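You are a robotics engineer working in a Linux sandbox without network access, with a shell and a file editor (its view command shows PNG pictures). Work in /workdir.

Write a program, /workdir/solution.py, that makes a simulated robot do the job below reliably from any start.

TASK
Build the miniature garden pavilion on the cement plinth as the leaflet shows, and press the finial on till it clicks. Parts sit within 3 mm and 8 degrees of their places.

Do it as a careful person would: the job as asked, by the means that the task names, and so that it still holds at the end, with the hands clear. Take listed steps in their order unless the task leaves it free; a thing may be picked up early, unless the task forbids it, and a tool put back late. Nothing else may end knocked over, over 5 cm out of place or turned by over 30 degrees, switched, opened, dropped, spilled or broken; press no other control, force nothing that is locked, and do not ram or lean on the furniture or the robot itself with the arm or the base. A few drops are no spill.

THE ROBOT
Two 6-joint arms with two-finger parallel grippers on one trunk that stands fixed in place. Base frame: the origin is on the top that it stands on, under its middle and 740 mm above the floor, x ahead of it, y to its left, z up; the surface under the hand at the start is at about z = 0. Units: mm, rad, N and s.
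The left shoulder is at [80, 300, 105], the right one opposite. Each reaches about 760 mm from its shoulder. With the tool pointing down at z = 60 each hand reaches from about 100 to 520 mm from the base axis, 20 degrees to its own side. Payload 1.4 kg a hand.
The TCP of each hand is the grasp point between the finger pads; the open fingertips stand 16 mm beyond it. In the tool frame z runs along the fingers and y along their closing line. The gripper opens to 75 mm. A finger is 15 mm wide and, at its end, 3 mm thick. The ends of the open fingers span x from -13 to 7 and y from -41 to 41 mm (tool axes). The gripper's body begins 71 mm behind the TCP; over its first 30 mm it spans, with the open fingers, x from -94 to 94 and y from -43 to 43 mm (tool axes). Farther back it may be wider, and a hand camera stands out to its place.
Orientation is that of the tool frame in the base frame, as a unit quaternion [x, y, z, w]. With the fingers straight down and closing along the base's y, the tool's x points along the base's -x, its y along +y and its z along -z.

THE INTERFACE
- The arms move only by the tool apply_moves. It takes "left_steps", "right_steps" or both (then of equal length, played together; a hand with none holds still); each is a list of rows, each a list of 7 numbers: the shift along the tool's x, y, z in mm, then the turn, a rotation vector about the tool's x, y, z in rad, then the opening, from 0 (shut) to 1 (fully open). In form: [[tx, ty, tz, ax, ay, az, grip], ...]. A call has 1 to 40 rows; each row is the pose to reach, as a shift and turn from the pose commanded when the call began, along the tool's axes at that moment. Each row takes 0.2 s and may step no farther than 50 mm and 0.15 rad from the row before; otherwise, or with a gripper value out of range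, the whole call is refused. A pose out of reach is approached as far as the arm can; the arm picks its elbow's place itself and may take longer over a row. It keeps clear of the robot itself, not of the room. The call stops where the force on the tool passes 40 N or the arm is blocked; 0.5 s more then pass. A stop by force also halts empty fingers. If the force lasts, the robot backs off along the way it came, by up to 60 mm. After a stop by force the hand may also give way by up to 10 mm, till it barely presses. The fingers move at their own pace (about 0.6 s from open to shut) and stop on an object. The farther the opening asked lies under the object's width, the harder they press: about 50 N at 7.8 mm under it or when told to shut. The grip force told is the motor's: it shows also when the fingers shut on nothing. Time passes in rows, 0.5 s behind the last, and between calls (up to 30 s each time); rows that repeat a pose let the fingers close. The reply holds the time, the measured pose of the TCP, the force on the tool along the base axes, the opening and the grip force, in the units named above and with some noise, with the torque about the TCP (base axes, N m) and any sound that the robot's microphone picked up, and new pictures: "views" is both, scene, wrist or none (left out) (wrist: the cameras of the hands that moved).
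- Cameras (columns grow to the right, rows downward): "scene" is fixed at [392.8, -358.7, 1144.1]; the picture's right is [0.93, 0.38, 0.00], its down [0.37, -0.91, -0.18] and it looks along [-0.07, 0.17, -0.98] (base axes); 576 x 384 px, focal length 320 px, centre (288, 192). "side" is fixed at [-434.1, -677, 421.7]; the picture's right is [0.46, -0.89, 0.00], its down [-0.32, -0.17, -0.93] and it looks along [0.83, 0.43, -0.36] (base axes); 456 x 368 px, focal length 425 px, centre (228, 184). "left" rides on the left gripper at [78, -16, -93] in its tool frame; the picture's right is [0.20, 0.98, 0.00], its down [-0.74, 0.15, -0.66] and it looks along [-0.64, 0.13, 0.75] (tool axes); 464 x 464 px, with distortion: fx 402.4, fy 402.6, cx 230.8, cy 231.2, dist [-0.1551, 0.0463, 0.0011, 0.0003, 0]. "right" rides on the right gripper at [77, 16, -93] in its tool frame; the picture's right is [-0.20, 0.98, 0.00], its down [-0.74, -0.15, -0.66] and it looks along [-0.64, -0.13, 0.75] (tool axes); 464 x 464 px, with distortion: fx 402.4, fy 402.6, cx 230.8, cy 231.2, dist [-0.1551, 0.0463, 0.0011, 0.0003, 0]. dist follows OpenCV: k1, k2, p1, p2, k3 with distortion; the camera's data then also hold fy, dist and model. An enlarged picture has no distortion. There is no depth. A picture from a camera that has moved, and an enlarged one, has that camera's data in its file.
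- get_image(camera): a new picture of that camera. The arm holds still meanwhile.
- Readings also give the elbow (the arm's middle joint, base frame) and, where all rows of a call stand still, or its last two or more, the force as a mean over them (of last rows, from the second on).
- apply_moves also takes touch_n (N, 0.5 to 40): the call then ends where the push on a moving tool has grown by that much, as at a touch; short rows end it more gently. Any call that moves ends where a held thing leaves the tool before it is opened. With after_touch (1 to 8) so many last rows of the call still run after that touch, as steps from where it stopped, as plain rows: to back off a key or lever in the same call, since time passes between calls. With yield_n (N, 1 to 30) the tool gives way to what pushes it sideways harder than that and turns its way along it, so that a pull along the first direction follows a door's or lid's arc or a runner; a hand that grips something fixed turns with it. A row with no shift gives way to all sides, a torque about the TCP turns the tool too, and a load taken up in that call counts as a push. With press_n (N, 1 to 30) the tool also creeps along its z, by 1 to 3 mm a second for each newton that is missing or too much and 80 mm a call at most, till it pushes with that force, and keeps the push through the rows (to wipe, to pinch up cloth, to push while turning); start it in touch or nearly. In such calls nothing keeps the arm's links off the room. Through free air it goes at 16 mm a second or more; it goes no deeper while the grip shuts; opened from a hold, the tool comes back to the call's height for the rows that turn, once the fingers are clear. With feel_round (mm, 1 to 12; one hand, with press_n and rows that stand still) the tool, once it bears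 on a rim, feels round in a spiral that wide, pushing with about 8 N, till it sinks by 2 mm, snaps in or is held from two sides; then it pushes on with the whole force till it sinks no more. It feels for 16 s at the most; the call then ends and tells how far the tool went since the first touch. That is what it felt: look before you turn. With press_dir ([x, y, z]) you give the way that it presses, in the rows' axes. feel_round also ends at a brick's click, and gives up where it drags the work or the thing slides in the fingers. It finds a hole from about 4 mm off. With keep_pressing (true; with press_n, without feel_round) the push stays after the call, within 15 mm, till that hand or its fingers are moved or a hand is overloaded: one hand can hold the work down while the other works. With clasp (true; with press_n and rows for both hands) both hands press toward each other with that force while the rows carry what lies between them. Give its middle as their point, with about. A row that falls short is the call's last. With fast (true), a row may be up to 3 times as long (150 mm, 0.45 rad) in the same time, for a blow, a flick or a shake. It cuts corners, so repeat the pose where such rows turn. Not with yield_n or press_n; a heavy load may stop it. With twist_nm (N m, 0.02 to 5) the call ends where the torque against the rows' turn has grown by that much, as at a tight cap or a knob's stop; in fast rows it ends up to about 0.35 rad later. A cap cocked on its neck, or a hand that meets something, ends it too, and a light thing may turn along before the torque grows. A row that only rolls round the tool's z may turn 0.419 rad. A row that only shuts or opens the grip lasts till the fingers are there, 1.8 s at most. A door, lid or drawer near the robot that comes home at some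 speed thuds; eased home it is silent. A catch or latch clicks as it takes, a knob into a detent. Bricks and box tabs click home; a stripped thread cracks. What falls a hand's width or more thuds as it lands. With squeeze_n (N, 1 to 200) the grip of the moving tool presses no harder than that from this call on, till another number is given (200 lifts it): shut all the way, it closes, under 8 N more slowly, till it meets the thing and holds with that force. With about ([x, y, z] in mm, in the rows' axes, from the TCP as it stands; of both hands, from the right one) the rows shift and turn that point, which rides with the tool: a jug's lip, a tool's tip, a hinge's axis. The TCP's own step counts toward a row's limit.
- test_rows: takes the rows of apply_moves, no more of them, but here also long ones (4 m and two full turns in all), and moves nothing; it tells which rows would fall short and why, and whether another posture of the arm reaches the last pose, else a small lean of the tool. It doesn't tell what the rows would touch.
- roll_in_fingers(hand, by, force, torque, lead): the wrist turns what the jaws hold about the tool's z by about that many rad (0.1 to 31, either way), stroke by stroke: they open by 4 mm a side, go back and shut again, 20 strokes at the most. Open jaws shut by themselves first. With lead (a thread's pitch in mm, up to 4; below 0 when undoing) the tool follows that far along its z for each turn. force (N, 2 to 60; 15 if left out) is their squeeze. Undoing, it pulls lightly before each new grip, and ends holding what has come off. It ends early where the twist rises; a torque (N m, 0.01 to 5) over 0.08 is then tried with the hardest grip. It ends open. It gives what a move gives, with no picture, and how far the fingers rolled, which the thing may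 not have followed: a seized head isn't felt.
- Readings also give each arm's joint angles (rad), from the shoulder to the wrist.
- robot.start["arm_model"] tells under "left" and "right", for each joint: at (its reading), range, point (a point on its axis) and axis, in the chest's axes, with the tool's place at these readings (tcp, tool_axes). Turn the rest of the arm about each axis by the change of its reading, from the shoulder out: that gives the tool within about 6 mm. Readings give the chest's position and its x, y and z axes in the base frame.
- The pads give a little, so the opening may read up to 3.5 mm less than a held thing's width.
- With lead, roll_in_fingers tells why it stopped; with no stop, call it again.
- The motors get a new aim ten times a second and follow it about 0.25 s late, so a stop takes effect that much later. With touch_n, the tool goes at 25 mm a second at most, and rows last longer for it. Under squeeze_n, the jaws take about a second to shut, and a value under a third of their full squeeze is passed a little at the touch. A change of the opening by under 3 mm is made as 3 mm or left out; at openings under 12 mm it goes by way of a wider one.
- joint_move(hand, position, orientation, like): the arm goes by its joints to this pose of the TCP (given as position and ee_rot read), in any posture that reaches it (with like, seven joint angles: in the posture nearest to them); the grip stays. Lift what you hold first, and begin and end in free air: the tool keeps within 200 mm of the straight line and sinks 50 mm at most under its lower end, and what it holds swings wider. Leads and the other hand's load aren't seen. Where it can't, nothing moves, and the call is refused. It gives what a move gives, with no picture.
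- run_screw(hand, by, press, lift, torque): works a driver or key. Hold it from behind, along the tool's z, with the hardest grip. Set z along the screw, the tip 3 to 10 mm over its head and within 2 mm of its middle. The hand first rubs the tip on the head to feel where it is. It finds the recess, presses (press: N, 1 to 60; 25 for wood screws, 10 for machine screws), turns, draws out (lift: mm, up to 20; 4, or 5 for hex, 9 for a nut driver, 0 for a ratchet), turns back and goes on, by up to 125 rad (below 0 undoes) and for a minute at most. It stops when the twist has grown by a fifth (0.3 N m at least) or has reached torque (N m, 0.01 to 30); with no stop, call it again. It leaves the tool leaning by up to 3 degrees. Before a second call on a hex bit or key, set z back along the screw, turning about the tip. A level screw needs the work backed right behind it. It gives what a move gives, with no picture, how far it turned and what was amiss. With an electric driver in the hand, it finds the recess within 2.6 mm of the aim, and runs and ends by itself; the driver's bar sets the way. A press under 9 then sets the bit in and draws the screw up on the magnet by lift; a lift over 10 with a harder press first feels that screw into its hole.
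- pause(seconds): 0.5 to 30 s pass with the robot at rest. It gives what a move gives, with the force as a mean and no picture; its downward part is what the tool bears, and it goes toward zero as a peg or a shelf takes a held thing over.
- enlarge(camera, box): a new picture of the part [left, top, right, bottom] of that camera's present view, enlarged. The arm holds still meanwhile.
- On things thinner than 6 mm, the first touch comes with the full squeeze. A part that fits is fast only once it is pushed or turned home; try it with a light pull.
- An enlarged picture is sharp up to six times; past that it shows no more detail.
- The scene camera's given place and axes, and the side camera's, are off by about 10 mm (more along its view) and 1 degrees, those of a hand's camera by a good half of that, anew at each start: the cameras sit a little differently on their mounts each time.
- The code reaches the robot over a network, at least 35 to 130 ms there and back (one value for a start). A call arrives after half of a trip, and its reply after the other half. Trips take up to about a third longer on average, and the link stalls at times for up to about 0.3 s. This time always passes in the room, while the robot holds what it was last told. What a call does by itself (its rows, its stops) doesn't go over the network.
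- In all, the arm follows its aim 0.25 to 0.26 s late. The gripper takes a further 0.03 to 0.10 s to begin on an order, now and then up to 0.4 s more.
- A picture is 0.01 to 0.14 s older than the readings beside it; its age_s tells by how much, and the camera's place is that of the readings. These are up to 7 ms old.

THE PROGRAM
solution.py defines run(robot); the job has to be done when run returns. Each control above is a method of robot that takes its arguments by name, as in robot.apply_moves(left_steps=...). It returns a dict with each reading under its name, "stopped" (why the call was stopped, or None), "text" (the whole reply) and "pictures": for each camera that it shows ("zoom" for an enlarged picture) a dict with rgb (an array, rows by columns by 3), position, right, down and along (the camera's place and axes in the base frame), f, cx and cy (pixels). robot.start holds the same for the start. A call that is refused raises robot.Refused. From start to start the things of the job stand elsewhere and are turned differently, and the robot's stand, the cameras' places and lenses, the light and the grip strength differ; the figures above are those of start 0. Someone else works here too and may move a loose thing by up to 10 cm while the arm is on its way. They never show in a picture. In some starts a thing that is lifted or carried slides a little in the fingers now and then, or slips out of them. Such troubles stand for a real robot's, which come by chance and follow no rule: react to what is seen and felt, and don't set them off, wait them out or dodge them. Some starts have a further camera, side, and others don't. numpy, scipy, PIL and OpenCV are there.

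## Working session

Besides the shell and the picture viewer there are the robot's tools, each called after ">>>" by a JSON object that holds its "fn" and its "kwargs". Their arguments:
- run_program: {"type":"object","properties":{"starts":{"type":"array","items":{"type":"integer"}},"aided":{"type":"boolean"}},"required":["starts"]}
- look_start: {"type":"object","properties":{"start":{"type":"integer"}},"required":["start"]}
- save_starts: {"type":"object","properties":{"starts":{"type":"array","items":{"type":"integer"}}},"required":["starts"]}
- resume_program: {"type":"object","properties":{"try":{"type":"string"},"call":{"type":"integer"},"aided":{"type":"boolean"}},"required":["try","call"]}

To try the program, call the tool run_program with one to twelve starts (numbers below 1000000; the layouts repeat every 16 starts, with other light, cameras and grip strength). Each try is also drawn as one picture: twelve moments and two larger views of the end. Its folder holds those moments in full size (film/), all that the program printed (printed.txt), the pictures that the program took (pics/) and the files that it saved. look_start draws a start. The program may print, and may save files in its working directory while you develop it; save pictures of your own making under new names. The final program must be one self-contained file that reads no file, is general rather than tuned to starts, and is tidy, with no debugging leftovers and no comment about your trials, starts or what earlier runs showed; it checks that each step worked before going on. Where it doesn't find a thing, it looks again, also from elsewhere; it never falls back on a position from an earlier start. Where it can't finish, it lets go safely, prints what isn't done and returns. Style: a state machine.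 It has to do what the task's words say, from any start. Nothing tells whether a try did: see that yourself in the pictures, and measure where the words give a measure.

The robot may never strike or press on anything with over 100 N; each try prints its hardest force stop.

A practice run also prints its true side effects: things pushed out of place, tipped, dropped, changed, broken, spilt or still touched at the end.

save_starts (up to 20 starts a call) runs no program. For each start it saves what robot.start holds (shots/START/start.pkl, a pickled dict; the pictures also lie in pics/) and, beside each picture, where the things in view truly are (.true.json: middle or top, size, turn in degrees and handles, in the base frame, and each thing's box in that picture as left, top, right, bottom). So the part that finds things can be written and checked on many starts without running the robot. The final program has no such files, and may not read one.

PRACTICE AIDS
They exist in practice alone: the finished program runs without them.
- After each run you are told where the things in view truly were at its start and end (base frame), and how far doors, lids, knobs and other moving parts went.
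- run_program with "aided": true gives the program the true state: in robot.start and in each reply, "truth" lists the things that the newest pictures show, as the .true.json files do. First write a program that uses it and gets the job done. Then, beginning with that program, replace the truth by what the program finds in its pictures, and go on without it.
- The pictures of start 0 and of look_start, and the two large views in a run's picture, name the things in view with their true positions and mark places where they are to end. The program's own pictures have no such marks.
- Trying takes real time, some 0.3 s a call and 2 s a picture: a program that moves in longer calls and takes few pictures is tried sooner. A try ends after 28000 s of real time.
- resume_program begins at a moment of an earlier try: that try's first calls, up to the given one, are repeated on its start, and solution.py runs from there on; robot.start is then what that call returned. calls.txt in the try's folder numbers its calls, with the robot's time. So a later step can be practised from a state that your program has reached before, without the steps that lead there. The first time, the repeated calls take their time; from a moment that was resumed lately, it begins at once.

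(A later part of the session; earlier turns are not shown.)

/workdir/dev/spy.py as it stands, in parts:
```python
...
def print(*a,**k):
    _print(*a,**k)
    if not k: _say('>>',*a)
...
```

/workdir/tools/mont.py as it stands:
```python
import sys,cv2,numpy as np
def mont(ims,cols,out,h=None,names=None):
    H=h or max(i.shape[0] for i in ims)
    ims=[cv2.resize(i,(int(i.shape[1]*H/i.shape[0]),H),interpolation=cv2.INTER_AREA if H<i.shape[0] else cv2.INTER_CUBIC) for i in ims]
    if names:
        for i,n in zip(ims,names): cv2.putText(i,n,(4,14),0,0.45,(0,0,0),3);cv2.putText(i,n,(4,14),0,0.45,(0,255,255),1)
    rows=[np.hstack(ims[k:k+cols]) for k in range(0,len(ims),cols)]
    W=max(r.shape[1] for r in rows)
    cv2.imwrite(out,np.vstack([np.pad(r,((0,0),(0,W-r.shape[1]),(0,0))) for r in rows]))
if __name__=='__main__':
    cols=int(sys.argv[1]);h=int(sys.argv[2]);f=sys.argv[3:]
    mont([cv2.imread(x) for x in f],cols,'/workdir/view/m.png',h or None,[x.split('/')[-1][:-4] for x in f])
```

>>> {"fn": "run_program", "kwargs": {"starts": [48,54,55,59]}}

```text
start 48: the program ran to its end; ended at 941 s after 610 calls; force stops 0; side effects: none; picture: runs/029_start48/film.png
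truly, at the start (base frame, mm): cement plinth middle [510.0, -194.0, 15.0], turned -82.0 degrees; step block middle [376.0, -632.0, 10.0], turned 25.0 degrees; miniature table middle [354.0, -449.0, 19.0], turned 28.0 degrees; drum stool middle [397.0, -544.0, 13.0], turned -108.0 degrees; drum stool middle [521.0, -589.0, 13.0], turned 21.0 degrees; grooved post middle [255.0, 179.0, 56.0], turned -117.0 degrees; grooved post middle [227.0, 126.0, 56.0], turned -117.0 degrees; grooved post middle [200.0, 73.0, 56.0], turned -117.0 degrees; grooved post middle [172.0, 19.0, 56.0], turned -117.0 degrees; low railing middle [283.0, 125.0, 22.0], turned -117.0 degrees; low railing middle [232.0, 27.0, 22.0], turned -117.0 degrees; lattice screen middle [295.0, 57.0, 41.0], turned -117.0 degrees; beam frame middle [262.0, -192.0, 6.0], turned 44.0 degrees; large roof middle [589.0, -449.0, 32.0], turned -143.0 degrees; small roof middle [125.0, -453.0, 25.0], turned 103.0 degrees; finial middle [319.0, -377.0, 7.0], turned -143.0 degrees
truly, at the end (base frame, mm): cement plinth middle [467.0, -203.0, 15.0], turned -107.0 degrees; step block middle [398.0, -183.0, 17.0], turned -106.0 degrees; miniature table middle [485.0, -208.0, 37.0], turned 37.0 degrees; drum stool middle [460.0, -231.0, 31.0], turned -126.0 degrees; drum stool middle [477.0, -176.0, 31.0], turned 56.0 degrees; grooved post middle [246.0, 185.0, 58.0], turned -127.0 degrees; grooved post middle [448.0, -145.0, 68.0], turned 162.0 degrees; grooved post middle [515.0, -270.0, 68.0], turned 163.0 degrees; grooved post middle [543.0, -175.0, 68.0], turned 163.0 degrees; low railing middle [277.0, 116.0, 22.0], turned -126.0 degrees; low railing middle [213.0, 26.0, 22.0], turned -126.0 degrees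; lattice screen middle [280.0, 47.0, 41.0], turned -126.0 degrees; beam frame middle [262.0, -192.0, 6.0], turned 44.0 degrees; large roof middle [589.0, -449.0, 32.0], turned -143.0 degrees; small roof middle [125.0, -453.0, 25.0], turned 103.0 degrees; finial middle [319.0, -377.0, 7.0], turned -143.0 degrees
The step block is in its place.
The drum stool is in its place.
The drum stool is in its place.
The miniature table is in its place.
The grooved post is in its place.
The grooved post is in its place.
The grooved post is in its place.
pick: the grooved post is not where it was
reach: the fingers do not come to the grooved post
choose: neither hand can bring the grooved post to its place
choose: neither hand can bring the grooved post to its place
choose: neither hand can bring the grooved post to its place
choose: neither hand can bring the grooved post to its place
choose: neither hand can bring the grooved post to its place
Not put in place: grooved post, lattice screen, low railing, low railing, beam frame, large roof, small roof, finial

start 54: the program ran to its end; ended at 948 s after 645 calls; force stops 0; side effects: none; picture: runs/029_start54/film.png
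truly, at the start (base frame, mm): cement plinth middle [309.0, -80.0, 15.0], turned -5.0 degrees; step block middle [544.0, -131.0, 10.0], turned 65.0 degrees; miniature table middle [337.0, -460.0, 19.0], turned 96.0 degrees; drum stool middle [456.0, -112.0, 13.0], turned 112.0 degrees; drum stool middle [369.0, -560.0, 13.0], turned 109.0 degrees; grooved post middle [222.0, 251.0, 56.0], turned -87.0 degrees; grooved post middle [226.0, 191.0, 56.0], turned -87.0 degrees; grooved post middle [229.0, 131.0, 56.0], turned -87.0 degrees; grooved post middle [232.0, 72.0, 56.0], turned -87.0 degrees; low railing middle [274.0, 219.0, 22.0], turned -87.0 degrees; low railing middle [280.0, 109.0, 22.0], turned -87.0 degrees; lattice screen middle [319.0, 166.0, 41.0], turned -87.0 degrees; beam frame middle [439.0, 123.0, 6.0], turned -166.0 degrees; large roof middle [391.0, -327.0, 32.0], turned -101.0 degrees; small roof middle [143.0, -430.0, 25.0], turned -110.0 degrees; finial middle [531.0, -416.0, 7.0], turned 61.0 degrees
truly, at the end (base frame, mm): cement plinth middle [309.0, -80.0, 15.0], turned -5.0 degrees; step block middle [302.0, -152.0, 17.0], turned -5.0 degrees; miniature table middle [310.0, -61.0, 37.0], turned 160.0 degrees; drum stool middle [338.0, -81.0, 31.0], turned 130.0 degrees; drum stool middle [280.0, -77.0, 31.0], turned -169.0 degrees; grooved post middle [355.0, -119.0, 68.0], turned 175.0 degrees; grooved post middle [256.0, -110.0, 68.0], turned 175.0 degrees; grooved post middle [254.0, -13.0, 73.0], turned -94.0 degrees; grooved post middle [367.0, -18.0, 69.0], turned -95.0 degrees; low railing middle [275.0, 219.0, 22.0], turned -87.0 degrees; low railing middle [280.0, 109.0, 22.0], turned -87.0 degrees; lattice screen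 middle [308.0, -16.0, 87.0], turned -4.0 degrees; beam frame middle [439.0, 123.0, 6.0], turned -166.0 degrees; large roof middle [391.0, -327.0, 32.0], turned -101.0 degrees; small roof middle [143.0, -430.0, 25.0], turned -110.0 degrees; finial middle [531.0, -416.0, 7.0], turned 61.0 degrees
The step block is in its place.
The drum stool is in its place.
The drum stool is in its place.
The miniature table is in its place.
The grooved post is in its place.
The grooved post is in its place.
The grooved post is in its place.
The grooved post is in its place.
reach: the lattice screen is not at the fingers
pick: the lattice screen is not where it was
choose: neither hand can bring the lattice screen to its place
choose: neither hand can bring the lattice screen to its place
choose: neither hand can bring the lattice screen to its place
choose: neither hand can bring the lattice screen to its place
choose: neither hand can bring the lattice screen to its place
Not put in place: lattice screen, low railing, low railing, beam frame, large roof, small roof, finial

start 55: the program ran to its end; ended at 518 s after 358 calls; force stops 0; side effects: none; picture: runs/029_start55/film.png
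truly, at the start (base frame, mm): cement plinth middle [411.0, -75.0, 15.0], turned -96.0 degrees; step block middle [205.0, 16.0, 10.0], turned -164.0 degrees; miniature table middle [162.0, -341.0, 19.0], turned 64.0 degrees; drum stool middle [325.0, -233.0, 13.0], turned 107.0 degrees; drum stool middle [439.0, -465.0, 13.0], turned 80.0 degrees; grooved post middle [200.0, 276.0, 56.0], turned -92.0 degrees; grooved post middle [198.0, 216.0, 56.0], turned -92.0 degrees; grooved post middle [196.0, 156.0, 56.0], turned -92.0 degrees; grooved post middle [194.0, 96.0, 56.0], turned -92.0 degrees; low railing middle [249.0, 240.0, 22.0], turned -92.0 degrees; low railing middle [245.0, 130.0, 22.0], turned -92.0 degrees; lattice screen middle [289.0, 183.0, 41.0], turned -92.0 degrees; beam frame middle [425.0, 212.0, 6.0], turned 122.0 degrees; large roof middle [372.0, -346.0, 32.0], turned -96.0 degrees; small roof middle [313.0, -522.0, 25.0], turned -118.0 degrees; finial middle [550.0, -195.0, 7.0], turned -75.0 degrees
truly, at the end (base frame, mm): cement plinth middle [411.0, -75.0, 15.0], turned -96.0 degrees; step block middle [249.0, 401.0, 16.0], turned 52.0 degrees; miniature table middle [162.0, -341.0, 19.0], turned 64.0 degrees; drum stool middle [325.0, -233.0, 13.0], turned 107.0 degrees; drum stool middle [439.0, -465.0, 13.0], turned 80.0 degrees; grooved post middle [200.0, 276.0, 56.0], turned -92.0 degrees; grooved post middle [198.0, 216.0, 56.0], turned -92.0 degrees; grooved post middle [196.0, 156.0, 56.0], turned -92.0 degrees; grooved post middle [194.0, 96.0, 56.0], turned -92.0 degrees; low railing middle [249.0, 240.0, 22.0], turned -92.0 degrees; low railing middle [245.0, 130.0, 22.0], turned -92.0 degrees; lattice screen middle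 [289.0, 183.0, 41.0], turned -92.0 degrees; beam frame middle [425.0, 212.0, 6.0], turned 122.0 degrees; large roof middle [430.0, -345.0, 32.0], turned -95.0 degrees; small roof middle [313.0, -522.0, 25.0], turned -118.0 degrees; finial middle [550.0, -195.0, 7.0], turned -75.0 degrees
withdraw: the step block does not go into its place
choose: neither hand can bring the step block to its place
choose: neither hand can bring the step block to its place
choose: neither hand can bring the step block to its place
choose: neither hand can bring the step block to its place
choose: neither hand can bring the step block to its place
choose: neither hand can bring the step block to its place
Not put in place: step block, drum stool, drum stool, miniature table, grooved post, grooved post, grooved post, grooved post, lattice screen, low railing, low railing, beam frame, large roof, small roof, finial

start 59: the program ran to its end; ended at 1351 s after 928 calls; force stops 0; side effects: none; picture: runs/029_start59/film.png
truly, at the start (base frame, mm): cement plinth middle [488.0, -225.0, 15.0], turned -4.0 degrees; step block middle [328.0, -163.0, 10.0], turned 146.0 degrees; miniature table middle [193.0, -271.0, 19.0], turned 98.0 degrees; drum stool middle [399.0, -441.0, 13.0], turned 169.0 degrees; drum stool middle [334.0, -596.0, 13.0], turned -3.0 degrees; grooved post middle [165.0, 117.0, 56.0], turned -57.0 degrees; grooved post middle [197.0, 66.0, 56.0], turned -57.0 degrees; grooved post middle [230.0, 16.0, 56.0], turned -57.0 degrees; grooved post middle [262.0, -35.0, 56.0], turned -57.0 degrees; low railing middle [226.0, 114.0, 22.0], turned -57.0 degrees; low railing middle [285.0, 22.0, 22.0], turned -57.0 degrees; lattice screen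 middle [291.0, 91.0, 41.0], turned -57.0 degrees; beam frame middle [452.0, 60.0, 6.0], turned 84.0 degrees; large roof middle [535.0, -521.0, 32.0], turned 112.0 degrees; small roof middle [186.0, -424.0, 25.0], turned 74.0 degrees; finial middle [258.0, -627.0, 7.0], turned 56.0 degrees
truly, at the end (base frame, mm): cement plinth middle [495.0, -243.0, 15.0], turned -20.0 degrees; step block middle [470.0, -310.0, 17.0], turned -19.0 degrees; miniature table middle [501.0, -224.0, 37.0], turned 69.0 degrees; drum stool middle [522.0, -251.0, 31.0], turned 171.0 degrees; grooved post middle [436.0, -258.0, 68.0], turned 160.0 degrees; grooved post middle [470.0, -164.0, 68.0], turned 160.0 degrees; grooved post middle [530.0, -292.0, 68.0], turned -110.0 degrees; grooved post middle [564.0, -198.0, 68.0], turned -110.0 degrees; low railing middle [452.0, -211.0, 46.0], turned -110.0 degrees; low railing middle [547.0, -245.0, 46.0], turned -110.0 degrees; lattice screen middle [517.0, -181.0, 65.0], turned 160.0 degrees; beam frame middle [500.0, -228.0, 116.0], turned 70.0 degrees; large roof middle [501.0, -228.0, 146.0], turned 161.0 degrees; small roof middle [501.0, -227.0, 196.0], turned 161.0 degrees; finial middle [501.0, -227.0, 225.0], turned 150.0 degrees
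The step block is in its place.
The drum stool is in its place.
The drum stool is in its place.
The miniature table is in its place.
The grooved post is in its place.
The grooved post is in its place.
The grooved post is in its place.
The grooved post is in its place.
The lattice screen is in its place.
The low railing is in its place.
The low railing is in its place.
The beam frame is in its place.
The large roof is in its place.
The small roof is in its place.
The finial is in its place.
The pavilion is built, and the finial has clicked on.
```

```bash
cd /workdir; grep -n "errand grooved" runs/029_start48/dev.txt; n=$(grep -n "errand grooved" runs/029_start48/dev.txt | sed -n 4p | cut -d: -f1); tail -n +$n runs/029_start48/dev.txt | sed 's/  */ /g' | cut -c1-150 | grep -v "picture moved" | head -130
```

```text
393: 342   errand grooved post right tilt 30 hold (0.0 0.0 76.0) cost 7.9 drop 0 place (-50.0 50.0 18.0)
454: 380   errand grooved post right tilt 30 hold (0.0 0.0 76.0) cost 7.7 drop 0 place (50.0 50.0 18.0)
519: 420   errand grooved post right tilt 30 hold (0.0 0.0 76.0) cost 7.7 drop 0 place (-50.0 -50.0 18.0)
595: 469   errand grooved post right tilt 30 hold (0.0 0.0 76.0) cost 7.8 drop 0 place (50.0 -50.0 18.0)
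614: 483   errand grooved post right tilt 40 hold (0.0 0.0 76.0) cost 9.7 drop 0 place (50.0 -50.0 18.0)
 469 errand grooved post right tilt 30 hold (0.0 0.0 76.0) cost 7.8 drop 0 place (50.0 -50.0 18.0)
 469 [pick] t=746 call=493
 471 grip 38 38.1
 473 v203 parts holder None m-0.01 n4 (0.00 0.00)
 473 v203 grooved post False m0.22 n133 (0.45 0.37)
 473 >> pick: the grooved post is not where it was
 473 [recover] t=760 call=497
 474 [survey] t=764 call=499
 481 v205 leaflet m0.88 n215 s11 (-1.8 -0.1 2.6 -0.4 0.3 0.1)
 481 v205 plinth m0.80 n333 s4 (1.0 0.3 -0.7 -0.1 -0.0 0.0)
 481 v205 parts holder m0.92 n172 s5 (9.9 -8.5 0.2 -0.0 -0.0 -8.1)
 481 v205 large roof m0.97 n196 s0 (-0.0 0.0 0.1 -0.0 0.0 0.0)
 481 v205 beam frame m0.88 n215 s0 (0.0 0.2 0.2 -0.0 0.0 0.0)
 481 v205 small roof m0.86 n93 s0 (0.0 -0.0 0.1 -0.0 0.0 -0.0)
 482 v205 finial m0.57 n19 s0 (0.0 -0.0 -0.0 -0.0 -0.0 -0.0)
 482 v205 grooved post False m0.50 n57 (0.88 0.83)
 482 v205 grooved post m0.76 n60 s2 (-2.6 0.0 1.1 1.4 5.8 1.4)
 482 find grooved post True (241.3 186.4 50.9) yaw -155 lean 6
 482 [choose] t=776 call=511
 483 errand grooved post right tilt 40 hold (0.0 0.0 76.0) cost 9.7 drop 0 place (50.0 -50.0 18.0)
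 483 [pick] t=776 call=511
 485 grip 38 38.1
 488 v206 grooved post m0.58 n101 s5 (1.0 0.5 1.2 -0.1 0.8 -1.9)
 489 v207 grooved post m0.57 n214 s10 (-0.2 0.5 0.3 -0.3 0.7 -1.8)
 490 v208 parts holder m0.79 n55 s1 (-0.6 -0.1 0.3 0.0 0.1 0.0)
 491 v208 grooved post m0.66 n292 s5 (-1.3 -3.2 -0.9 -3.4 1.2 -3.3)
 492 runup (-0.46 -0.12 0.51 -0.38 0.04 0.00) (3.6 -2.3 -1.5)
 493 v209 parts holder m0.75 n60 s0 (-0.1 0.0 0.1 0.0 0.0 0.0)
 493 v209 grooved post m0.63 n306 s5 (-1.4 0.9 0.2 -2.6 1.7 -3.8)
 494 runup (-0.21 0.09 -0.27 0.32 0.18 0.00) (2.3 -0.7 0.2)
 495 v210 parts holder m0.78 n54 s0 (-0.1 -0.0 0.1 0.0 0.0 0.0)
 495 v210 grooved post m0.57 n304 s5 (-1.7 1.3 -0.2 -0.9 1.8 -3.6)
 496 runup (-0.06 0.09 -0.26 0.30 0.11 -0.11) (0.9 -0.1 0.2)
 497 v211 parts holder m0.77 n50 s0 (-0.1 0.0 0.1 0.0 0.0 0.0)
 497 v211 grooved post m0.58 n302 s6 (-2.0 0.9 -0.4 -0.4 1.8 -4.0)
 498 runup (-0.22 0.07 -0.28 0.27 -0.06 0.11) (1.7 -0.3 0.6)
 498 v212 parts holder m0.79 n46 s0 (-0.1 -0.0 0.2 0.0 0.0 0.0)
 499 v212 grooved post m0.59 n302 s6 (-1.7 1.0 0.1 -1.5 1.9 -3.8)
 500 runup (0.04 0.18 -0.36 0.20 0.05 -0.10) (0.3 1.0 0.5)
 500 v213 parts holder m0.79 n44 s0 (-0.1 0.0 0.2 0.0 0.0 0.0)
 500 v213 grooved post m0.56 n303 s9 (-2.0 1.6 -0.1 -3.9 2.1 -3.7)
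 502 runup (-0.09 0.12 -0.00 -0.04 -0.12 0.14) (0.3 -0.1 -0.8)
 502 v214 parts holder m0.77 n38 s0 (-0.1 0.0 0.2 0.0 0.0 0.0)
 502 v214 grooved post m0.59 n298 s8 (-1.8 1.3 2.8 -1.3 2.4 -4.0)
 503 runup (-0.06 0.07 -0.03 0.07 0.02 0.00) (0.5 -0.3 -0.6)
 504 v215 parts holder m0.84 n34 s0 (-0.1 -0.0 0.3 0.0 0.0 0.0)
 504 v215 grooved post m0.57 n302 s7 (-1.7 0.5 0.4 -3.0 2.4 -3.7)
 505 runup (0.25 -0.49 -0.40 0.14 0.74 -0.31) (0.7 1.6 6.4)
 505 >> reach: the fingers do not come to the grooved post
 505 [recover] t=836 call=542
 507 [survey] t=840 call=544
 514 v217 leaflet m0.87 n215 s9 (-1.7 -0.2 2.2 -0.2 0.3 0.1)
 514 v217 plinth m0.81 n334 s2 (0.3 0.0 -0.3 -0.0 -0.0 0.0)
 514 v217 parts holder m0.95 n170 s0 (0.1 -0.1 -0.0 -0.0 -0.0 -0.0)
 514 v217 large roof m0.97 n196 s0 (-0.0 0.0 0.1 -0.0 0.0 -0.0)
 514 v217 beam frame m0.88 n216 s0 (0.0 0.1 0.1 -0.0 -0.0 0.0)
 514 v217 small roof m0.87 n93 s0 (0.0 0.0 0.1 -0.0 0.0 -0.0)
 515 v217 finial m0.54 n19 s0 (0.0 -0.0 -0.0 0.0 -0.0 -0.0)
 515 [choose] t=852 call=556
 517 >> choose: neither hand can bring the grooved post to its place
 517 [recover] t=852 call=556
 517 [survey] t=852 call=556
 525 v219 leaflet m0.87 n214 s9 (-1.7 -0.2 1.9 -0.2 0.3 0.1)
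 525 v219 plinth m0.82 n335 s1 (0.2 0.0 -0.2 -0.0 -0.0 0.0)
 526 v219 parts holder m0.95 n170 s0 (0.0 -0.0 -0.0 -0.0 -0.0 -0.0)
 526 v219 large roof m0.96 n196 s0 (-0.0 0.0 0.0 -0.0 0.0 -0.0)
 526 v219 beam frame m0.88 n215 s0 (0.0 0.1 0.1 -0.0 -0.0 0.0)
 526 v219 small roof m0.88 n93 s0 (0.0 0.0 0.0 -0.0 0.0 -0.0)
 526 v219 finial m0.54 n19 s0 (0.0 -0.0 -0.0 -0.0 -0.0 -0.0)
 526 [choose] t=872 call=569
 528 >> choose: neither hand can bring the grooved post to its place
 528 [recover] t=872 call=569
 528 [survey] t=872 call=569
 540 v221 leaflet m0.86 n214 s9 (-1.7 -0.2 1.7 -0.2 0.3 0.1)
 540 v221 plinth m0.81 n334 s1 (0.1 0.0 -0.2 -0.0 -0.0 0.0)
 540 v221 parts holder m0.94 n170 s0 (0.0 -0.0 -0.0 -0.0 -0.0 -0.0)
 540 v221 large roof m0.97 n196 s0 (-0.0 0.0 0.0 -0.0 0.0 -0.0)
 540 v221 beam frame m0.88 n215 s0 (0.0 0.0 0.1 -0.0 -0.0 0.0)
 540 v221 small roof m0.87 n92 s0 (0.0 0.0 0.0 -0.0 0.0 -0.0)
 541 v221 finial m0.58 n19 s0 (0.0 -0.0 -0.0 -0.0 -0.0 -0.0)
 541 [choose] t=891 call=582
 543 >> choose: neither hand can bring the grooved post to its place
 543 [recover] t=891 call=582
 543 [survey] t=891 call=582
 551 v223 leaflet m0.86 n214 s9 (-1.7 -0.2 1.5 -0.2 0.3 0.1)
 551 v223 plinth m0.82 n335 s0 (0.1 0.0 -0.1 -0.0 -0.0 0.0)
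 551 v223 parts holder m0.94 n170 s0 (0.0 -0.0 -0.0 -0.0 -0.0 -0.0)
 551 v223 large roof m0.97 n196 s0 (-0.0 0.0 0.0 -0.0 0.0 -0.0)
 551 v223 beam frame m0.88 n215 s0 (0.0 0.0 0.0 -0.0 -0.0 0.0)
 551 v223 small roof m0.87 n92 s0 (0.0 0.0 0.0 -0.0 0.0 -0.0)
 552 v223 finial m0.50 n19 s0 (0.0 -0.0 -0.0 -0.0 -0.0 -0.0)
 552 [choose] t=910 call=595
 554 >> choose: neither hand can bring the grooved post to its place
 554 [recover] t=910 call=595
 554 [survey] t=910 call=595
 562 v225 leaflet m0.85 n214 s9 (-1.7 -0.2 1.4 -0.2 0.2 0.1)
 562 v225 plinth m0.81 n335 s0 (0.1 -0.0 -0.1 -0.0 -0.0 0.0)
 562 v225 parts holder m0.95 n170 s0 (0.0 -0.0 -0.0 -0.0 -0.0 -0.0)
 562 v225 large roof m0.96 n196 s0 (-0.0 -0.0 -0.0 -0.0 0.0 -0.0)
 562 v225 beam frame m0.88 n215 s0 (0.0 0.0 0.0 -0.0 -0.0 0.0)
 562 v225 small roof m0.88 n92 s0 (0.0 0.0 0.0 -0.0 0.0 -0.0)
 563 v225 finial m0.51 n19 s0 (0.0 -0.0 -0.0 -0.0 -0.0 -0.0)
 563 [choose] t=930 call=608
 565 >> choose: neither hand can bring the grooved post to its place
 565 [recover] t=930 call=608
 565 [put_away] t=930 call=608
 568 [report] t=942 call=610
 568 >> Not put in place: grooved post, lattice screen, low railing, low railing, beam frame, large roof, small roof, finial
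 568 END 610 calls 14 tries
```

```bash
cd /workdir; sed -n 519,560p runs/029_start48/dev.txt | sed 's/  */ /g' | cut -c1-130 | grep -v "picture moved"; cd runs/029_start48; python3 ../../tools/mont.py 3 480 v203.jpg v206.jpg v212.jpg
```

```text
 420 errand grooved post right tilt 30 hold (0.0 0.0 76.0) cost 7.7 drop 0 place (-50.0 -50.0 18.0)
 420 [pick] t=664 call=434
 421 grip 38 38.4
 423 v176 parts holder m0.95 n200 s1 (1.1 -0.2 0.3 -0.0 0.0 -0.0)
 423 v176 grooved post m0.77 n159 s9 (-0.7 1.3 -3.9 -0.3 -3.0 -6.0)
 424 v177 parts holder m0.87 n269 s6 (0.1 -0.9 0.3 -0.0 0.0 0.3)
 424 v177 grooved post m0.68 n236 s1 (-0.8 -0.1 -0.4 -0.2 -0.0 0.1)
 426 v178 parts holder m0.89 n354 s8 (0.0 1.3 0.1 0.1 -0.0 -0.1)
 426 v178 grooved post m0.81 n273 s11 (-1.5 1.7 1.1 -0.3 -0.2 -6.7)
 427 runup (0.10 -0.19 0.27 -0.09 0.09 0.15) (-0.9 -0.5 0.0)
 427 v179 parts holder m0.92 n324 s5 (-0.1 -1.1 -0.0 0.1 -0.0 0.0)
 427 v179 grooved post m0.73 n280 s10 (-0.4 -1.0 1.1 0.1 1.6 7.3)
 429 runup (0.03 0.15 -0.26 0.17 -0.24 0.01) (-0.7 0.7 0.1)
 429 v180 parts holder m0.97 n212 s0 (0.2 0.2 0.1 0.0 -0.0 0.1)
 429 v180 grooved post m0.84 n282 s5 (-0.6 0.5 -0.3 0.2 -0.2 -5.6)
 430 runup (-0.21 -0.22 0.46 -0.11 0.05 -0.14) (1.3 -2.2 -0.7)
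 431 v181 parts holder m0.95 n194 s1 (-0.0 0.3 0.2 0.0 0.0 -0.0)
 431 v181 grooved post m0.62 n286 s5 (-0.2 0.2 -0.1 -0.1 0.0 1.0)
 432 runup (-0.08 0.02 -0.16 0.13 -0.23 -0.21) (0.1 0.1 0.5)
 432 v182 parts holder m0.97 n196 s0 (0.1 -0.1 0.1 -0.0 -0.0 -0.0)
 432 v182 grooved post m0.64 n280 s3 (-0.1 0.0 0.1 -0.0 0.2 0.6)
 432 around (-0.3 0.1 -0.5 0.1 0.2 0.2) runups 4
 433 grip 0 15.1
 435 v183 grooved post m0.74 n278 s4 (-3.5 -0.2 2.1 0.4 0.5 1.1)
 435 [bring] t=705 call=458
 439 v184 plinth m0.77 n207 s2 (0.8 -0.3 -0.4 -0.1 0.0 0.1)
 439 v184 grooved post m0.76 n281 s1 (0.3 -0.2 -0.1 0.1 -0.2 -0.2)
 440 v185 plinth m0.83 n243 s1 (0.4 0.1 -0.0 0.0 0.0 0.0)
 440 v185 grooved post m0.75 n279 s0 (0.2 -0.1 -0.1 0.0 -0.1 0.0)
 445 v186 plinth m0.80 n229 s1 (-0.5 1.4 0.3 0.2 0.1 0.0)
 445 v187 plinth m0.79 n411 s1 (-0.2 0.1 -0.0 0.1 0.0 -0.1)
 445 v187 grooved post m0.87 n203 s5 (-0.4 0.2 0.9 0.1 -0.6 -0.1)
 446 v188 plinth m0.82 n239 s1 (0.1 0.1 0.1 0.0 0.0 0.0)
 446 v188 grooved post m0.74 n279 s1 (0.3 -0.1 -0.2 -0.0 -0.0 0.0)
 446 watcher (-94 406 103) own (-104 54 71)
 448 runup (-0.06 0.17 -0.19 -0.20 -0.22 -0.13) (1.4 0.8 0.1)
 449 v189 plinth m0.78 n400 s0 (-0.0 0.0 -0.1 0.0 -0.0 -0.0)
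 449 v189 grooved post m0.87 n218 s3 (-0.6 -0.1 0.2 0.0 -0.3 -0.0)
 449 v190 plinth m0.78 n260 s4 (0.2 -0.6 -0.1 0.0 0.1 -0.0)
 450 v190 grooved post m0.71 n284 s1 (0.1 -0.1 -0.2 -0.0 -0.0 -0.0)
 451 runup (-0.10 0.01 -0.26 -0.01 -0.21 0.06) (1.1 0.4 1.3)
```

View /workdir/view/m.png

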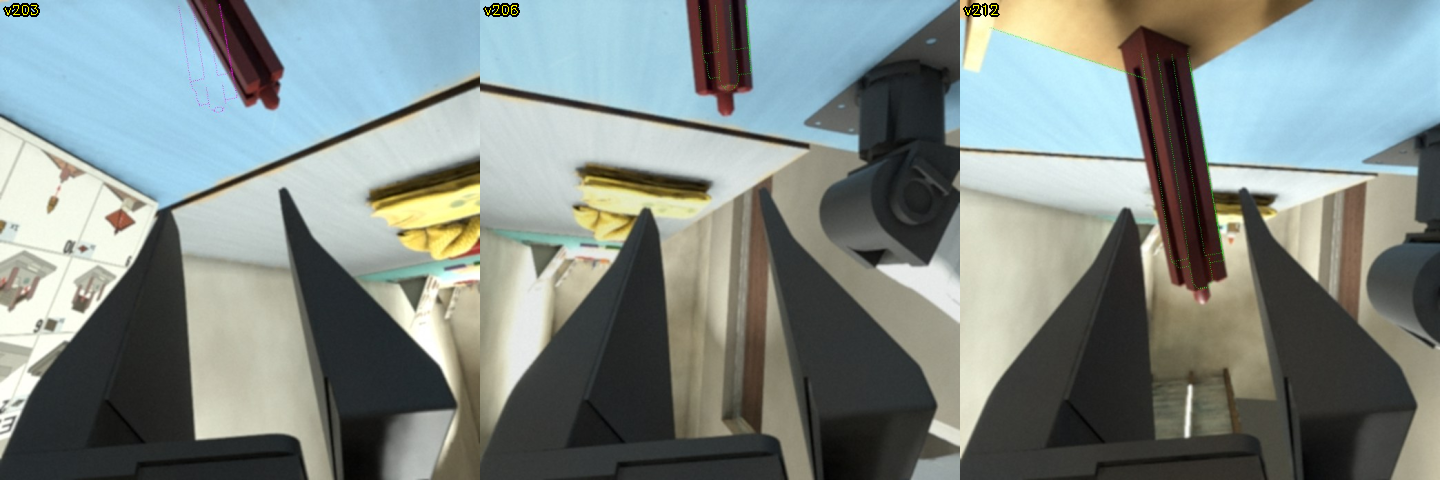

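```bash
cd /workdir/runs/029_start48; ls film | head -20; python3 ../../tools/mont.py 4 400 v176.jpg v178.jpg v182.jpg v183.jpg v186.jpg v187.jpg v204.jpg v205.jpg 2>&1 | tail -3; sed -n 560,595p dev.txt | sed 's/  */ /g' | cut -c1-130 | grep -v "picture moved\| v[0-9]"
```

```text
00_0s.png
01_31s.png
02_83s.png
03_127s.png
04_183s.png
05_266s.png
06_337s.png
07_496s.png
08_683s.png
09_819s.png
10_891s.png
11_941s.png
    ims=[cv2.resize(i,(int(i.shape[1]*H/i.shape[0]),H),interpolation=cv2.INTER_AREA if H<i.shape[0] else cv2.INTER_CUBIC) for i in ims]
                           ^^^^^^^
AttributeError: 'NoneType' object has no attribute 'shape'
 451 runup (-0.10 0.01 -0.26 -0.01 -0.21 0.06) (1.1 0.4 1.3)
 455 runup (-0.04 -0.34 0.29 -0.49 -0.02 -0.12) (0.7 0.0 1.2)
 458 runup (0.07 -0.04 0.20 -0.16 0.28 0.21) (-0.0 -0.2 -0.5)
 459 hover ->dip call=482 (1.0 0.3 2.2 0.3 -0.5 -0.2) F(-0.7 -0.4 0.4) runups 4 miss 0.7
 462 dip ->sink call=485 (-0.5 -0.5 -5.4 -0.5 0.3 -0.1) F(-1.6 -0.7 -0.2) 
 465 sink ->release call=488 (-0.2 -0.0 -11.5 -0.3 -0.0 -0.1) F(2.8 1.3 2.9) 
 466 grip 27 27.2
 466 [check] t=746 call=491
 468 >> The grooved post is in its place.
 468 checked (0.4 0.1 0.5 0.1 -0.3 -0.9) at (441.2 -151.4 68.6)
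 468 [choose] t=746 call=493
 469 errand grooved post right tilt 30 hold (0.0 0.0 76.0) cost 7.8 drop 0 place (50.0 -50.0 18.0)
```

View /workdir/view/m.png

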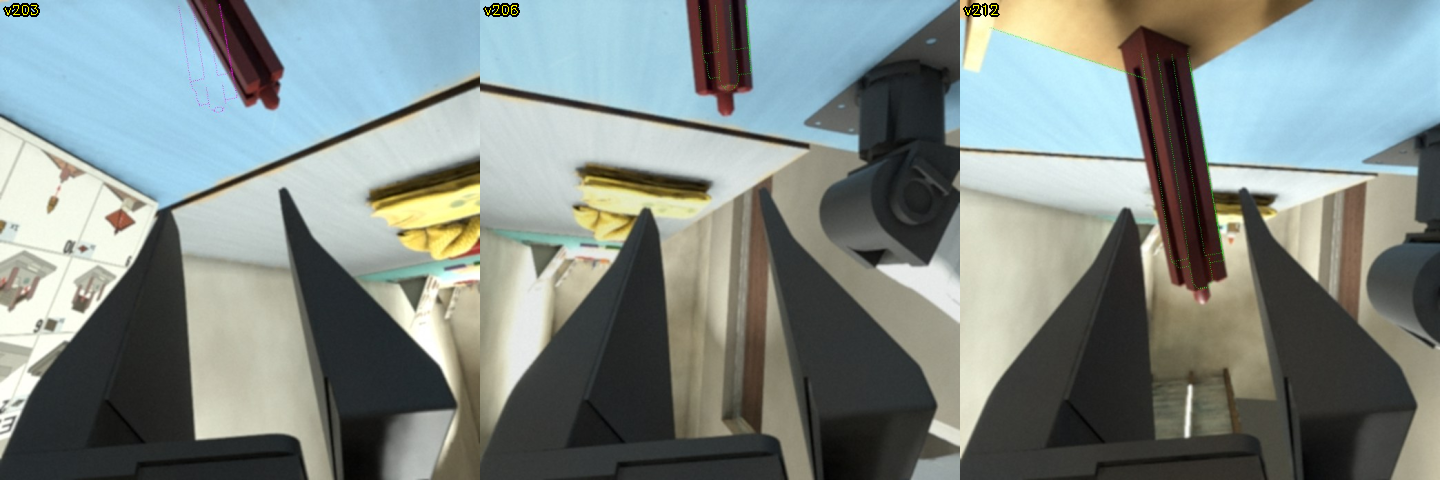

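```bash
cd /workdir/runs/029_start48; python3 - <<'E'
import cv2
im=cv2.imread('v205.jpg');print(im.shape)
cv2.imwrite('/workdir/view/a.png',im[330:700,480:900])
E
python3 ../../tools/mont.py 3 450 v176.jpg v178.jpg v182.jpg v183.jpg v186.jpg /workdir/view/a.png
```

```text
(1152, 1728, 3)
```

View /workdir/view/m.png

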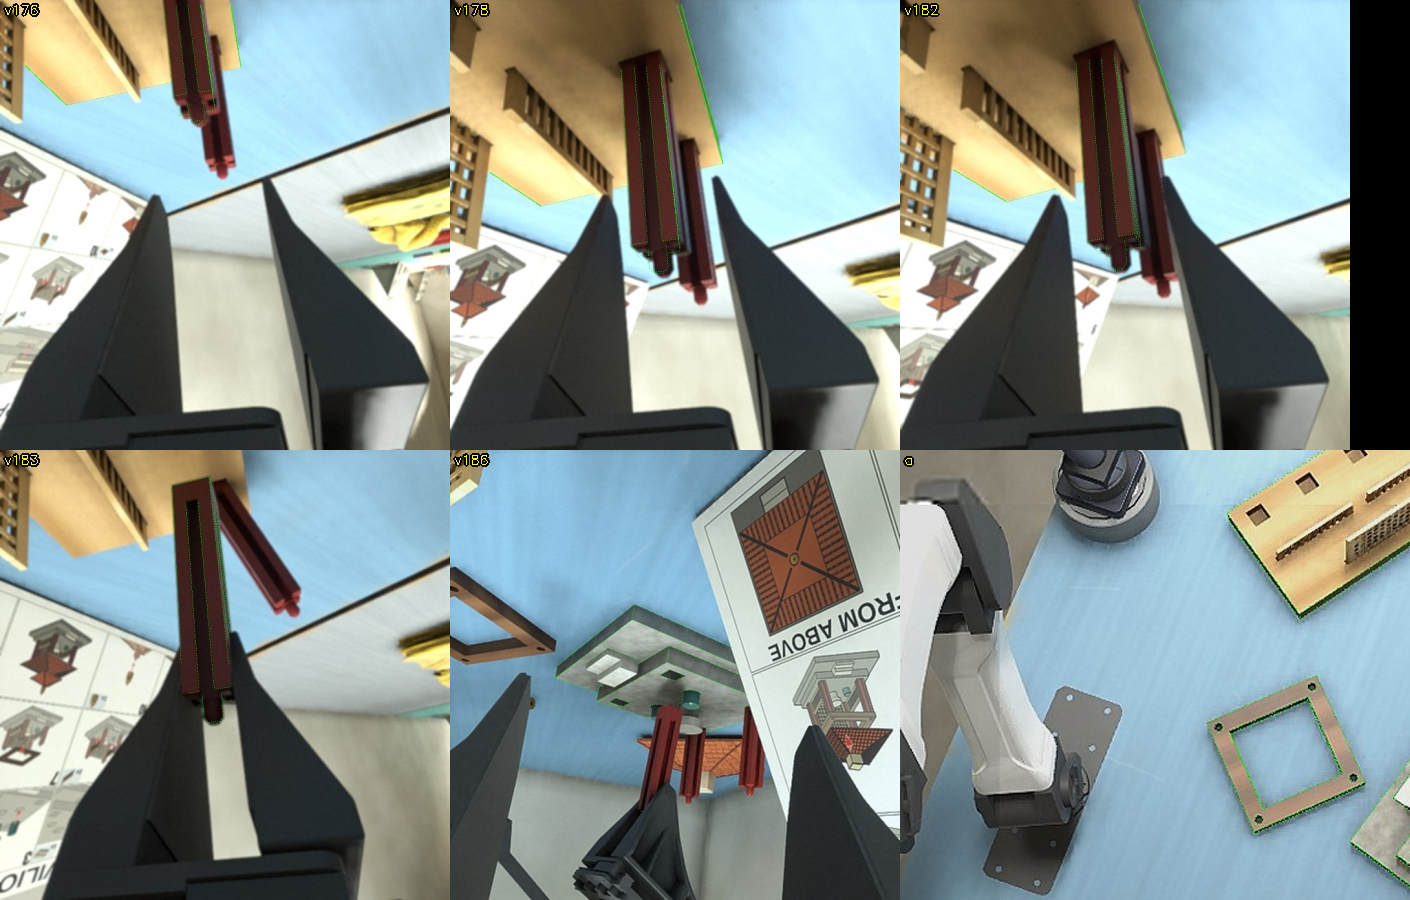

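```bash
cd /workdir; n=$(grep -n "errand lattice" runs/029_start54/dev.txt | sed -n 1p | cut -d: -f1); tail -n +$n runs/029_start54/dev.txt | sed 's/  */ /g' | cut -c1-130 | grep -v "picture moved\|leaflet\| roof\|finial\|beam" | head -150
```

```text
 403 errand lattice screen left tilt 30 hold (0.0 0.0 58.0) cost 6.7 drop 0 place (0.0 50.0 30.0)
 403 [pick] t=666 call=445
 403 grip 26 27.1
 405 v189 parts holder m0.97 n122 s0 (0.9 0.4 0.1 0.0 -0.0 0.1)
 405 v189 lattice screen m0.78 n85 s1 (0.0 0.6 0.1 -0.2 0.1 -0.1)
 406 v190 parts holder m0.98 n144 s0 (0.1 0.0 0.2 0.0 -0.0 -0.0)
 406 v190 lattice screen m0.82 n104 s0 (0.1 -0.1 -0.2 0.1 0.0 -0.0)
 407 v191 parts holder m0.98 n163 s1 (0.0 -0.1 0.3 -0.0 -0.0 0.0)
 407 v191 lattice screen m0.81 n128 s0 (0.2 -0.0 -0.2 0.0 0.0 0.0)
 408 runup (0.23 0.18 0.44 -0.42 -0.06 0.15) (-1.2 -1.0 -2.7)
 408 v192 parts holder m0.99 n161 s1 (0.2 -0.4 0.4 -0.0 -0.0 -0.0)
 408 v192 lattice screen m0.78 n128 s1 (0.3 -0.1 -0.1 0.1 0.0 0.0)
 409 runup (0.16 -0.12 0.26 -0.15 -0.04 -0.08) (-0.9 -0.6 -0.6)
 410 v193 parts holder m0.98 n159 s1 (0.0 -0.1 0.4 -0.0 0.0 -0.0)
 410 v193 lattice screen m0.82 n128 s0 (0.2 -0.0 -0.1 0.0 0.0 0.0)
 410 around (-0.1 -1.2 0.9 0.0 -0.0 0.2) runups 2
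 411 grip 0 3.0
 413 v194 lattice screen m0.80 n142 s3 (0.4 0.6 0.3 0.2 -0.3 -0.1)
 413 [bring] t=691 call=462
 416 v195 grooved post m0.68 n31 s3 (-0.1 1.5 -1.1 -0.2 0.4 0.1)
 416 v195 grooved post m0.86 n63 s2 (-0.4 0.7 -0.2 -0.1 -0.1 0.1)
 416 v195 lattice screen m0.89 n142 s1 (-0.2 -0.1 0.1 -0.1 -0.0 0.1)
 417 v196 plinth m0.91 n47 s0 (-0.3 0.0 -0.1 -0.0 0.0 0.0)
 417 v196 grooved post m0.86 n97 s0 (-0.0 0.1 -0.3 -0.1 0.2 -0.2)
 418 v196 grooved post m0.88 n132 s0 (-0.1 0.1 0.0 -0.1 -0.0 0.3)
 418 v196 lattice screen m0.83 n142 s0 (-0.1 -0.0 0.0 -0.1 0.0 0.1)
 418 watcher None own (-130 -11 71)
 420 runup (0.02 -0.95 0.42 -0.88 0.09 0.27) (0.6 -1.0 4.8)
 420 v197 plinth m0.81 n75 s3 (-1.1 -0.0 -0.5 0.0 0.1 -0.0)
 420 v197 grooved post m0.90 n161 s0 (-0.2 -0.1 -0.1 -0.1 0.1 -0.1)
 421 v197 grooved post m0.72 n118 s0 (-0.1 0.0 0.0 0.0 0.0 0.1)
 421 v197 lattice screen m0.76 n142 s1 (-0.1 -0.1 0.1 -0.0 -0.0 0.0)
 423 runup (0.09 -0.59 -0.14 -0.62 0.12 0.09) (0.9 -2.1 5.2)
 423 v198 plinth m0.84 n75 s0 (-0.1 0.2 -0.1 0.0 0.0 0.0)
 423 v198 grooved post m0.91 n162 s1 (0.1 0.2 -0.1 -0.1 0.1 -0.1)
 423 v198 grooved post m0.72 n115 s0 (-0.1 0.0 0.0 0.0 0.0 0.1)
 423 v198 lattice screen m0.80 n143 s0 (-0.3 -0.1 0.1 -0.0 0.0 0.0)
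 425 runup (0.01 -0.52 -0.29 -0.54 0.02 -0.16) (1.3 -1.9 5.4)
 426 v199 plinth m0.85 n77 s1 (-0.4 -0.3 -0.2 -0.0 0.0 -0.0)
 426 v199 grooved post m0.92 n164 s0 (-0.1 -0.0 0.1 -0.0 0.0 -0.1)
 426 v199 grooved post m0.73 n115 s0 (-0.1 0.0 0.0 0.0 0.0 0.1)
 426 v199 lattice screen m0.81 n142 s0 (-0.3 -0.0 0.1 -0.0 0.0 0.0)
 428 runup (0.10 -0.49 -0.30 -0.15 0.09 0.14) (0.2 -1.1 4.9)
 428 v200 plinth m0.86 n72 s1 (-0.6 0.1 -0.3 0.0 0.1 -0.0)
 428 v200 grooved post m0.91 n165 s0 (0.0 0.1 -0.1 -0.0 0.0 -0.0)
 429 v200 grooved post m0.72 n125 s0 (-0.1 0.1 0.0 0.0 0.0 0.1)
 429 v200 lattice screen m0.80 n142 s0 (-0.3 -0.0 0.1 -0.0 0.0 0.0)
 431 runup (0.05 -0.33 -0.51 -0.20 0.13 0.03) (1.1 -1.6 5.0)
 431 v201 plinth m0.85 n75 s1 (-0.4 -0.1 -0.2 -0.0 0.0 -0.0)
 431 v201 grooved post m0.91 n163 s0 (-0.1 -0.0 0.1 -0.0 0.0 -0.0)
 431 v201 grooved post m0.74 n119 s0 (-0.1 0.0 0.0 0.0 0.0 0.1)
 431 v201 lattice screen m0.82 n142 s0 (-0.3 -0.0 0.1 -0.0 0.0 0.0)
 433 runup (-0.05 -0.33 -0.46 -0.09 0.03 -0.08) (1.1 -0.8 4.6)
 434 v202 plinth m0.85 n73 s1 (-0.5 -0.2 -0.3 -0.0 0.1 -0.0)
 434 v202 grooved post m0.92 n166 s0 (-0.0 0.0 -0.0 -0.0 0.0 -0.0)
 434 v202 grooved post m0.74 n127 s0 (-0.1 0.0 0.0 0.0 -0.0 0.1)
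 434 v202 lattice screen m0.82 n142 s0 (-0.3 -0.0 0.1 -0.0 0.0 0.0)
 436 runup (-0.06 -0.33 -0.55 0.03 -0.15 -0.06) (0.6 -0.9 4.9)
 437 v203 plinth m0.85 n76 s0 (-0.3 -0.1 -0.2 -0.0 0.0 -0.0)
 437 v203 grooved post m0.93 n165 s0 (-0.0 0.0 0.0 -0.0 0.0 -0.0)
 437 v203 grooved post m0.74 n122 s0 (-0.1 0.0 0.0 0.0 0.0 0.1)
 437 v203 lattice screen m0.81 n142 s0 (-0.3 -0.0 0.1 -0.0 0.0 0.0)
 439 runup (-0.08 -0.35 -0.23 -0.69 0.11 -0.14) (2.3 -1.9 4.2)
 440 v204 plinth m0.86 n73 s0 (-0.3 -0.2 -0.2 -0.0 0.0 -0.0)
 440 v204 grooved post m0.90 n161 s0 (0.0 0.1 0.0 -0.0 0.0 -0.0)
 440 v204 grooved post m0.74 n116 s0 (-0.1 0.0 0.0 0.0 0.0 0.0)
 440 v204 lattice screen m0.73 n142 s1 (-0.4 -0.0 0.2 -0.0 0.0 -0.0)
 442 runup (-0.04 -0.41 -0.27 0.10 -0.18 0.07) (-0.3 -0.1 3.9)
 443 v205 plinth m0.86 n78 s0 (-0.1 0.1 -0.1 0.0 0.0 0.0)
 443 v205 grooved post m0.90 n171 s0 (0.0 0.1 0.0 -0.0 0.0 -0.0)
 443 v205 grooved post m0.74 n128 s0 (-0.1 0.1 0.1 -0.0 -0.0 0.0)
 443 v205 lattice screen m0.70 n143 s1 (-0.4 -0.0 0.2 -0.0 0.1 -0.0)
 443 hover ->dip call=493 (-0.3 -0.9 7.0 -0.9 -0.4 0.1) F(-0.5 -0.4 9.6) runups 9 miss 1.1
 445 v206 plinth m0.74 n81 s1 (-0.4 -0.1 -0.2 -0.0 0.1 -0.0)
 445 v206 grooved post m0.91 n189 s0 (-0.1 -0.0 -0.0 -0.0 0.0 -0.0)
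 445 v206 grooved post None m0.25 n8 (0.00 0.00)
 445 v206 grooved post m0.74 n127 s0 (0.0 -0.1 -0.0 0.0 -0.0 -0.0)
 445 v206 lattice screen m0.70 n144 s5 (-10.7 0.8 -2.2 0.3 11.3 -1.1)
 445 dip ->sink call=495 (-6.6 -0.6 -6.6 0.9 11.0 -1.0) F(0.4 1.6 9.8) 
 457 v207 plinth m0.77 n54 s2 (-0.2 -1.0 0.2 -0.1 0.0 0.0)
 457 v207 grooved post m0.94 n181 s1 (-0.4 -0.1 0.3 -0.1 -0.0 -0.1)
 458 v207 grooved post False m0.40 n385 (0.54 0.51)
 458 v207 grooved post m0.67 n133 s1 (-0.1 0.1 0.0 -0.1 -0.0 -0.1)
 458 v207 lattice screen False m0.44 n36 (0.43 0.35)
 461 v208 plinth m0.73 n51 s3 (0.3 -0.5 0.6 -0.1 -0.0 0.1)
 461 v208 grooved post m0.94 n189 s1 (-0.3 -0.0 0.3 -0.1 -0.0 -0.1)
 461 v208 grooved post False m0.36 n398 (0.61 0.53)
 461 v208 grooved post m0.95 n131 s4 (0.1 -0.9 0.3 0.5 0.1 4.8)
 461 v208 lattice screen False m0.39 n24 (0.66 0.46)
 461 sink ->release call=500 (18.6 -0.6 -73.7 -0.4 -4.4 2.2) F(-0.7 -0.3 13.5) 
 465 !! apply_moves None {'left hand out of reach, approached as far as the arm can': "row 1 (row 1: the arm can't take that pose 
 465 grip 15 15.0
 466 [check] t=764 call=505
 467 v209 grooved post m0.61 n23 s3 (-1.3 3.6 -2.8 0.3 -0.1 0.2)
 468 v210 plinth m0.84 n281 s1 (0.3 0.6 -0.1 -0.0 -0.0 -0.2)
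 469 v210 grooved post None m0.16 n6 (0.04 0.00)
 469 v210 grooved post False m0.42 n81 (0.40 0.75)
 469 v210 grooved post False m0.30 n108 (0.45 0.93)
 469 v210 grooved post m0.83 n53 s5 (1.0 0.2 -0.5 -2.0 4.8 -2.4)
 469 v210 lattice screen m0.60 n31 s10 (-0.2 1.0 -8.4 -0.2 0.6 -0.1)
 471 v211 plinth m0.81 n416 s3 (0.7 0.9 0.1 -0.0 -0.1 0.0)
 471 v211 grooved post m0.83 n146 s0 (-0.0 -0.1 0.0 0.0 -0.1 -0.0)
 471 v211 grooved post m0.86 n210 s1 (0.1 0.1 -0.1 -0.1 0.2 -0.5)
 471 v211 grooved post False m0.35 n144 (0.48 0.65)
 472 v212 plinth m0.86 n344 s2 (0.4 0.3 -0.1 -0.1 -0.0 0.1)
 472 v212 grooved post m0.87 n155 s0 (0.0 0.0 0.1 -0.0 0.0 -0.0)
 472 v212 grooved post False m0.34 n191 (0.88 0.78)
 473 v212 grooved post m0.77 n22 s0 (-0.1 0.3 0.0 -0.4 -0.3 -0.6)
 473 checked (-0.5 -0.1 -8.0 -0.2 0.6 -1.1) at (309.5 -5.0 56.9)
 473 [choose] t=778 call=513
 474 errand lattice screen right tilt 30 hold (0.0 0.0 58.0) cost 6.9 drop 0 place (0.0 50.0 30.0)
 474 [pick] t=778 call=513
 475 grip 26 26.5
 477 v213 plinth m0.91 n95 s0 (0.2 -0.2 0.1 -0.0 0.0 -0.0)
 477 v213 lattice screen m0.64 n34 s8 (-2.0 1.0 0.7 -3.6 -1.7 3.2)
 478 v214 plinth m0.82 n101 s0 (-0.1 0.3 -0.2 0.0 0.0 -0.0)
 478 v214 lattice screen m0.79 n57 s1 (-0.1 0.5 0.0 -1.7 -0.2 -1.7)
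 481 v215 plinth m0.69 n232 s0 (0.0 -0.2 -0.0 -0.0 0.0 0.0)
 481 v215 lattice screen False m0.40 n84 (0.87 0.05)
 481 >> reach: the lattice screen is not at the fingers
 481 [recover] t=802 call=521
 482 [survey] t=805 call=523
 491 v217 plinth m0.79 n416 s3 (0.3 -0.6 0.3 0.0 0.0 0.0)
 491 v217 parts holder m0.97 n218 s0 (0.3 0.2 -0.2 0.0 -0.0 -0.1)
 493 [choose] t=817 call=537
 493 errand lattice screen left tilt 20 hold (0.0 0.0 58.0) cost 9.4 drop 15 place (0.0 50.0 30.0)
 493 [pick] t=817 call=537
 495 grip 26 26.0
 497 v219 plinth m0.75 n102 s1 (-0.6 -0.3 -0.2 -0.0 0.1 -0.0)
 498 v219 lattice screen False m0.59 n57 (0.33 0.03)
 498 >> pick: the lattice screen is not where it was
 498 [recover] t=833 call=541
 498 [survey] t=836 call=543
 506 v221 plinth m0.78 n453 s1 (0.1 -0.3 0.2 -0.0 0.0 0.0)
 506 v221 parts holder m0.97 n218 s0 (-0.1 0.0 -0.2 0.0 -0.0 -0.0)
 507 v221 lattice screen False m0.39 n45 (0.71 0.72)
 507 find lattice screen False 
 507 find lattice screen False 
 515 v224 plinth m0.59 n78 s0 (0.0 0.0 -0.0 0.0 0.0 -0.0)
 515 v224 parts holder m0.97 n218 s0 (-0.1 0.0 -0.1 0.0 -0.0 0.0)
 516 v224 lattice screen False m0.37 n39 (0.65 0.77)
 516 find lattice screen False 
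 517 find lattice screen False 
 523 v227 plinth m0.77 n453 s1 (0.0 -0.2 0.2 0.0 0.0 0.0)
 523 v227 parts holder m0.96 n218 s0 (-0.1 0.0 -0.1 0.0 -0.0 0.0)
 524 v227 lattice screen False m0.41 n45 (0.69 0.68)
 524 find lattice screen False 
 525 v227 lattice screen m0.61 n47 s7 (-3.1 6.9 6.1 -6.1 3.2 -3.5)
 525 find lattice screen True (288.2 17.9 26.9) yaw 179 lean 84
 526 [choose] t=868 call=583
```

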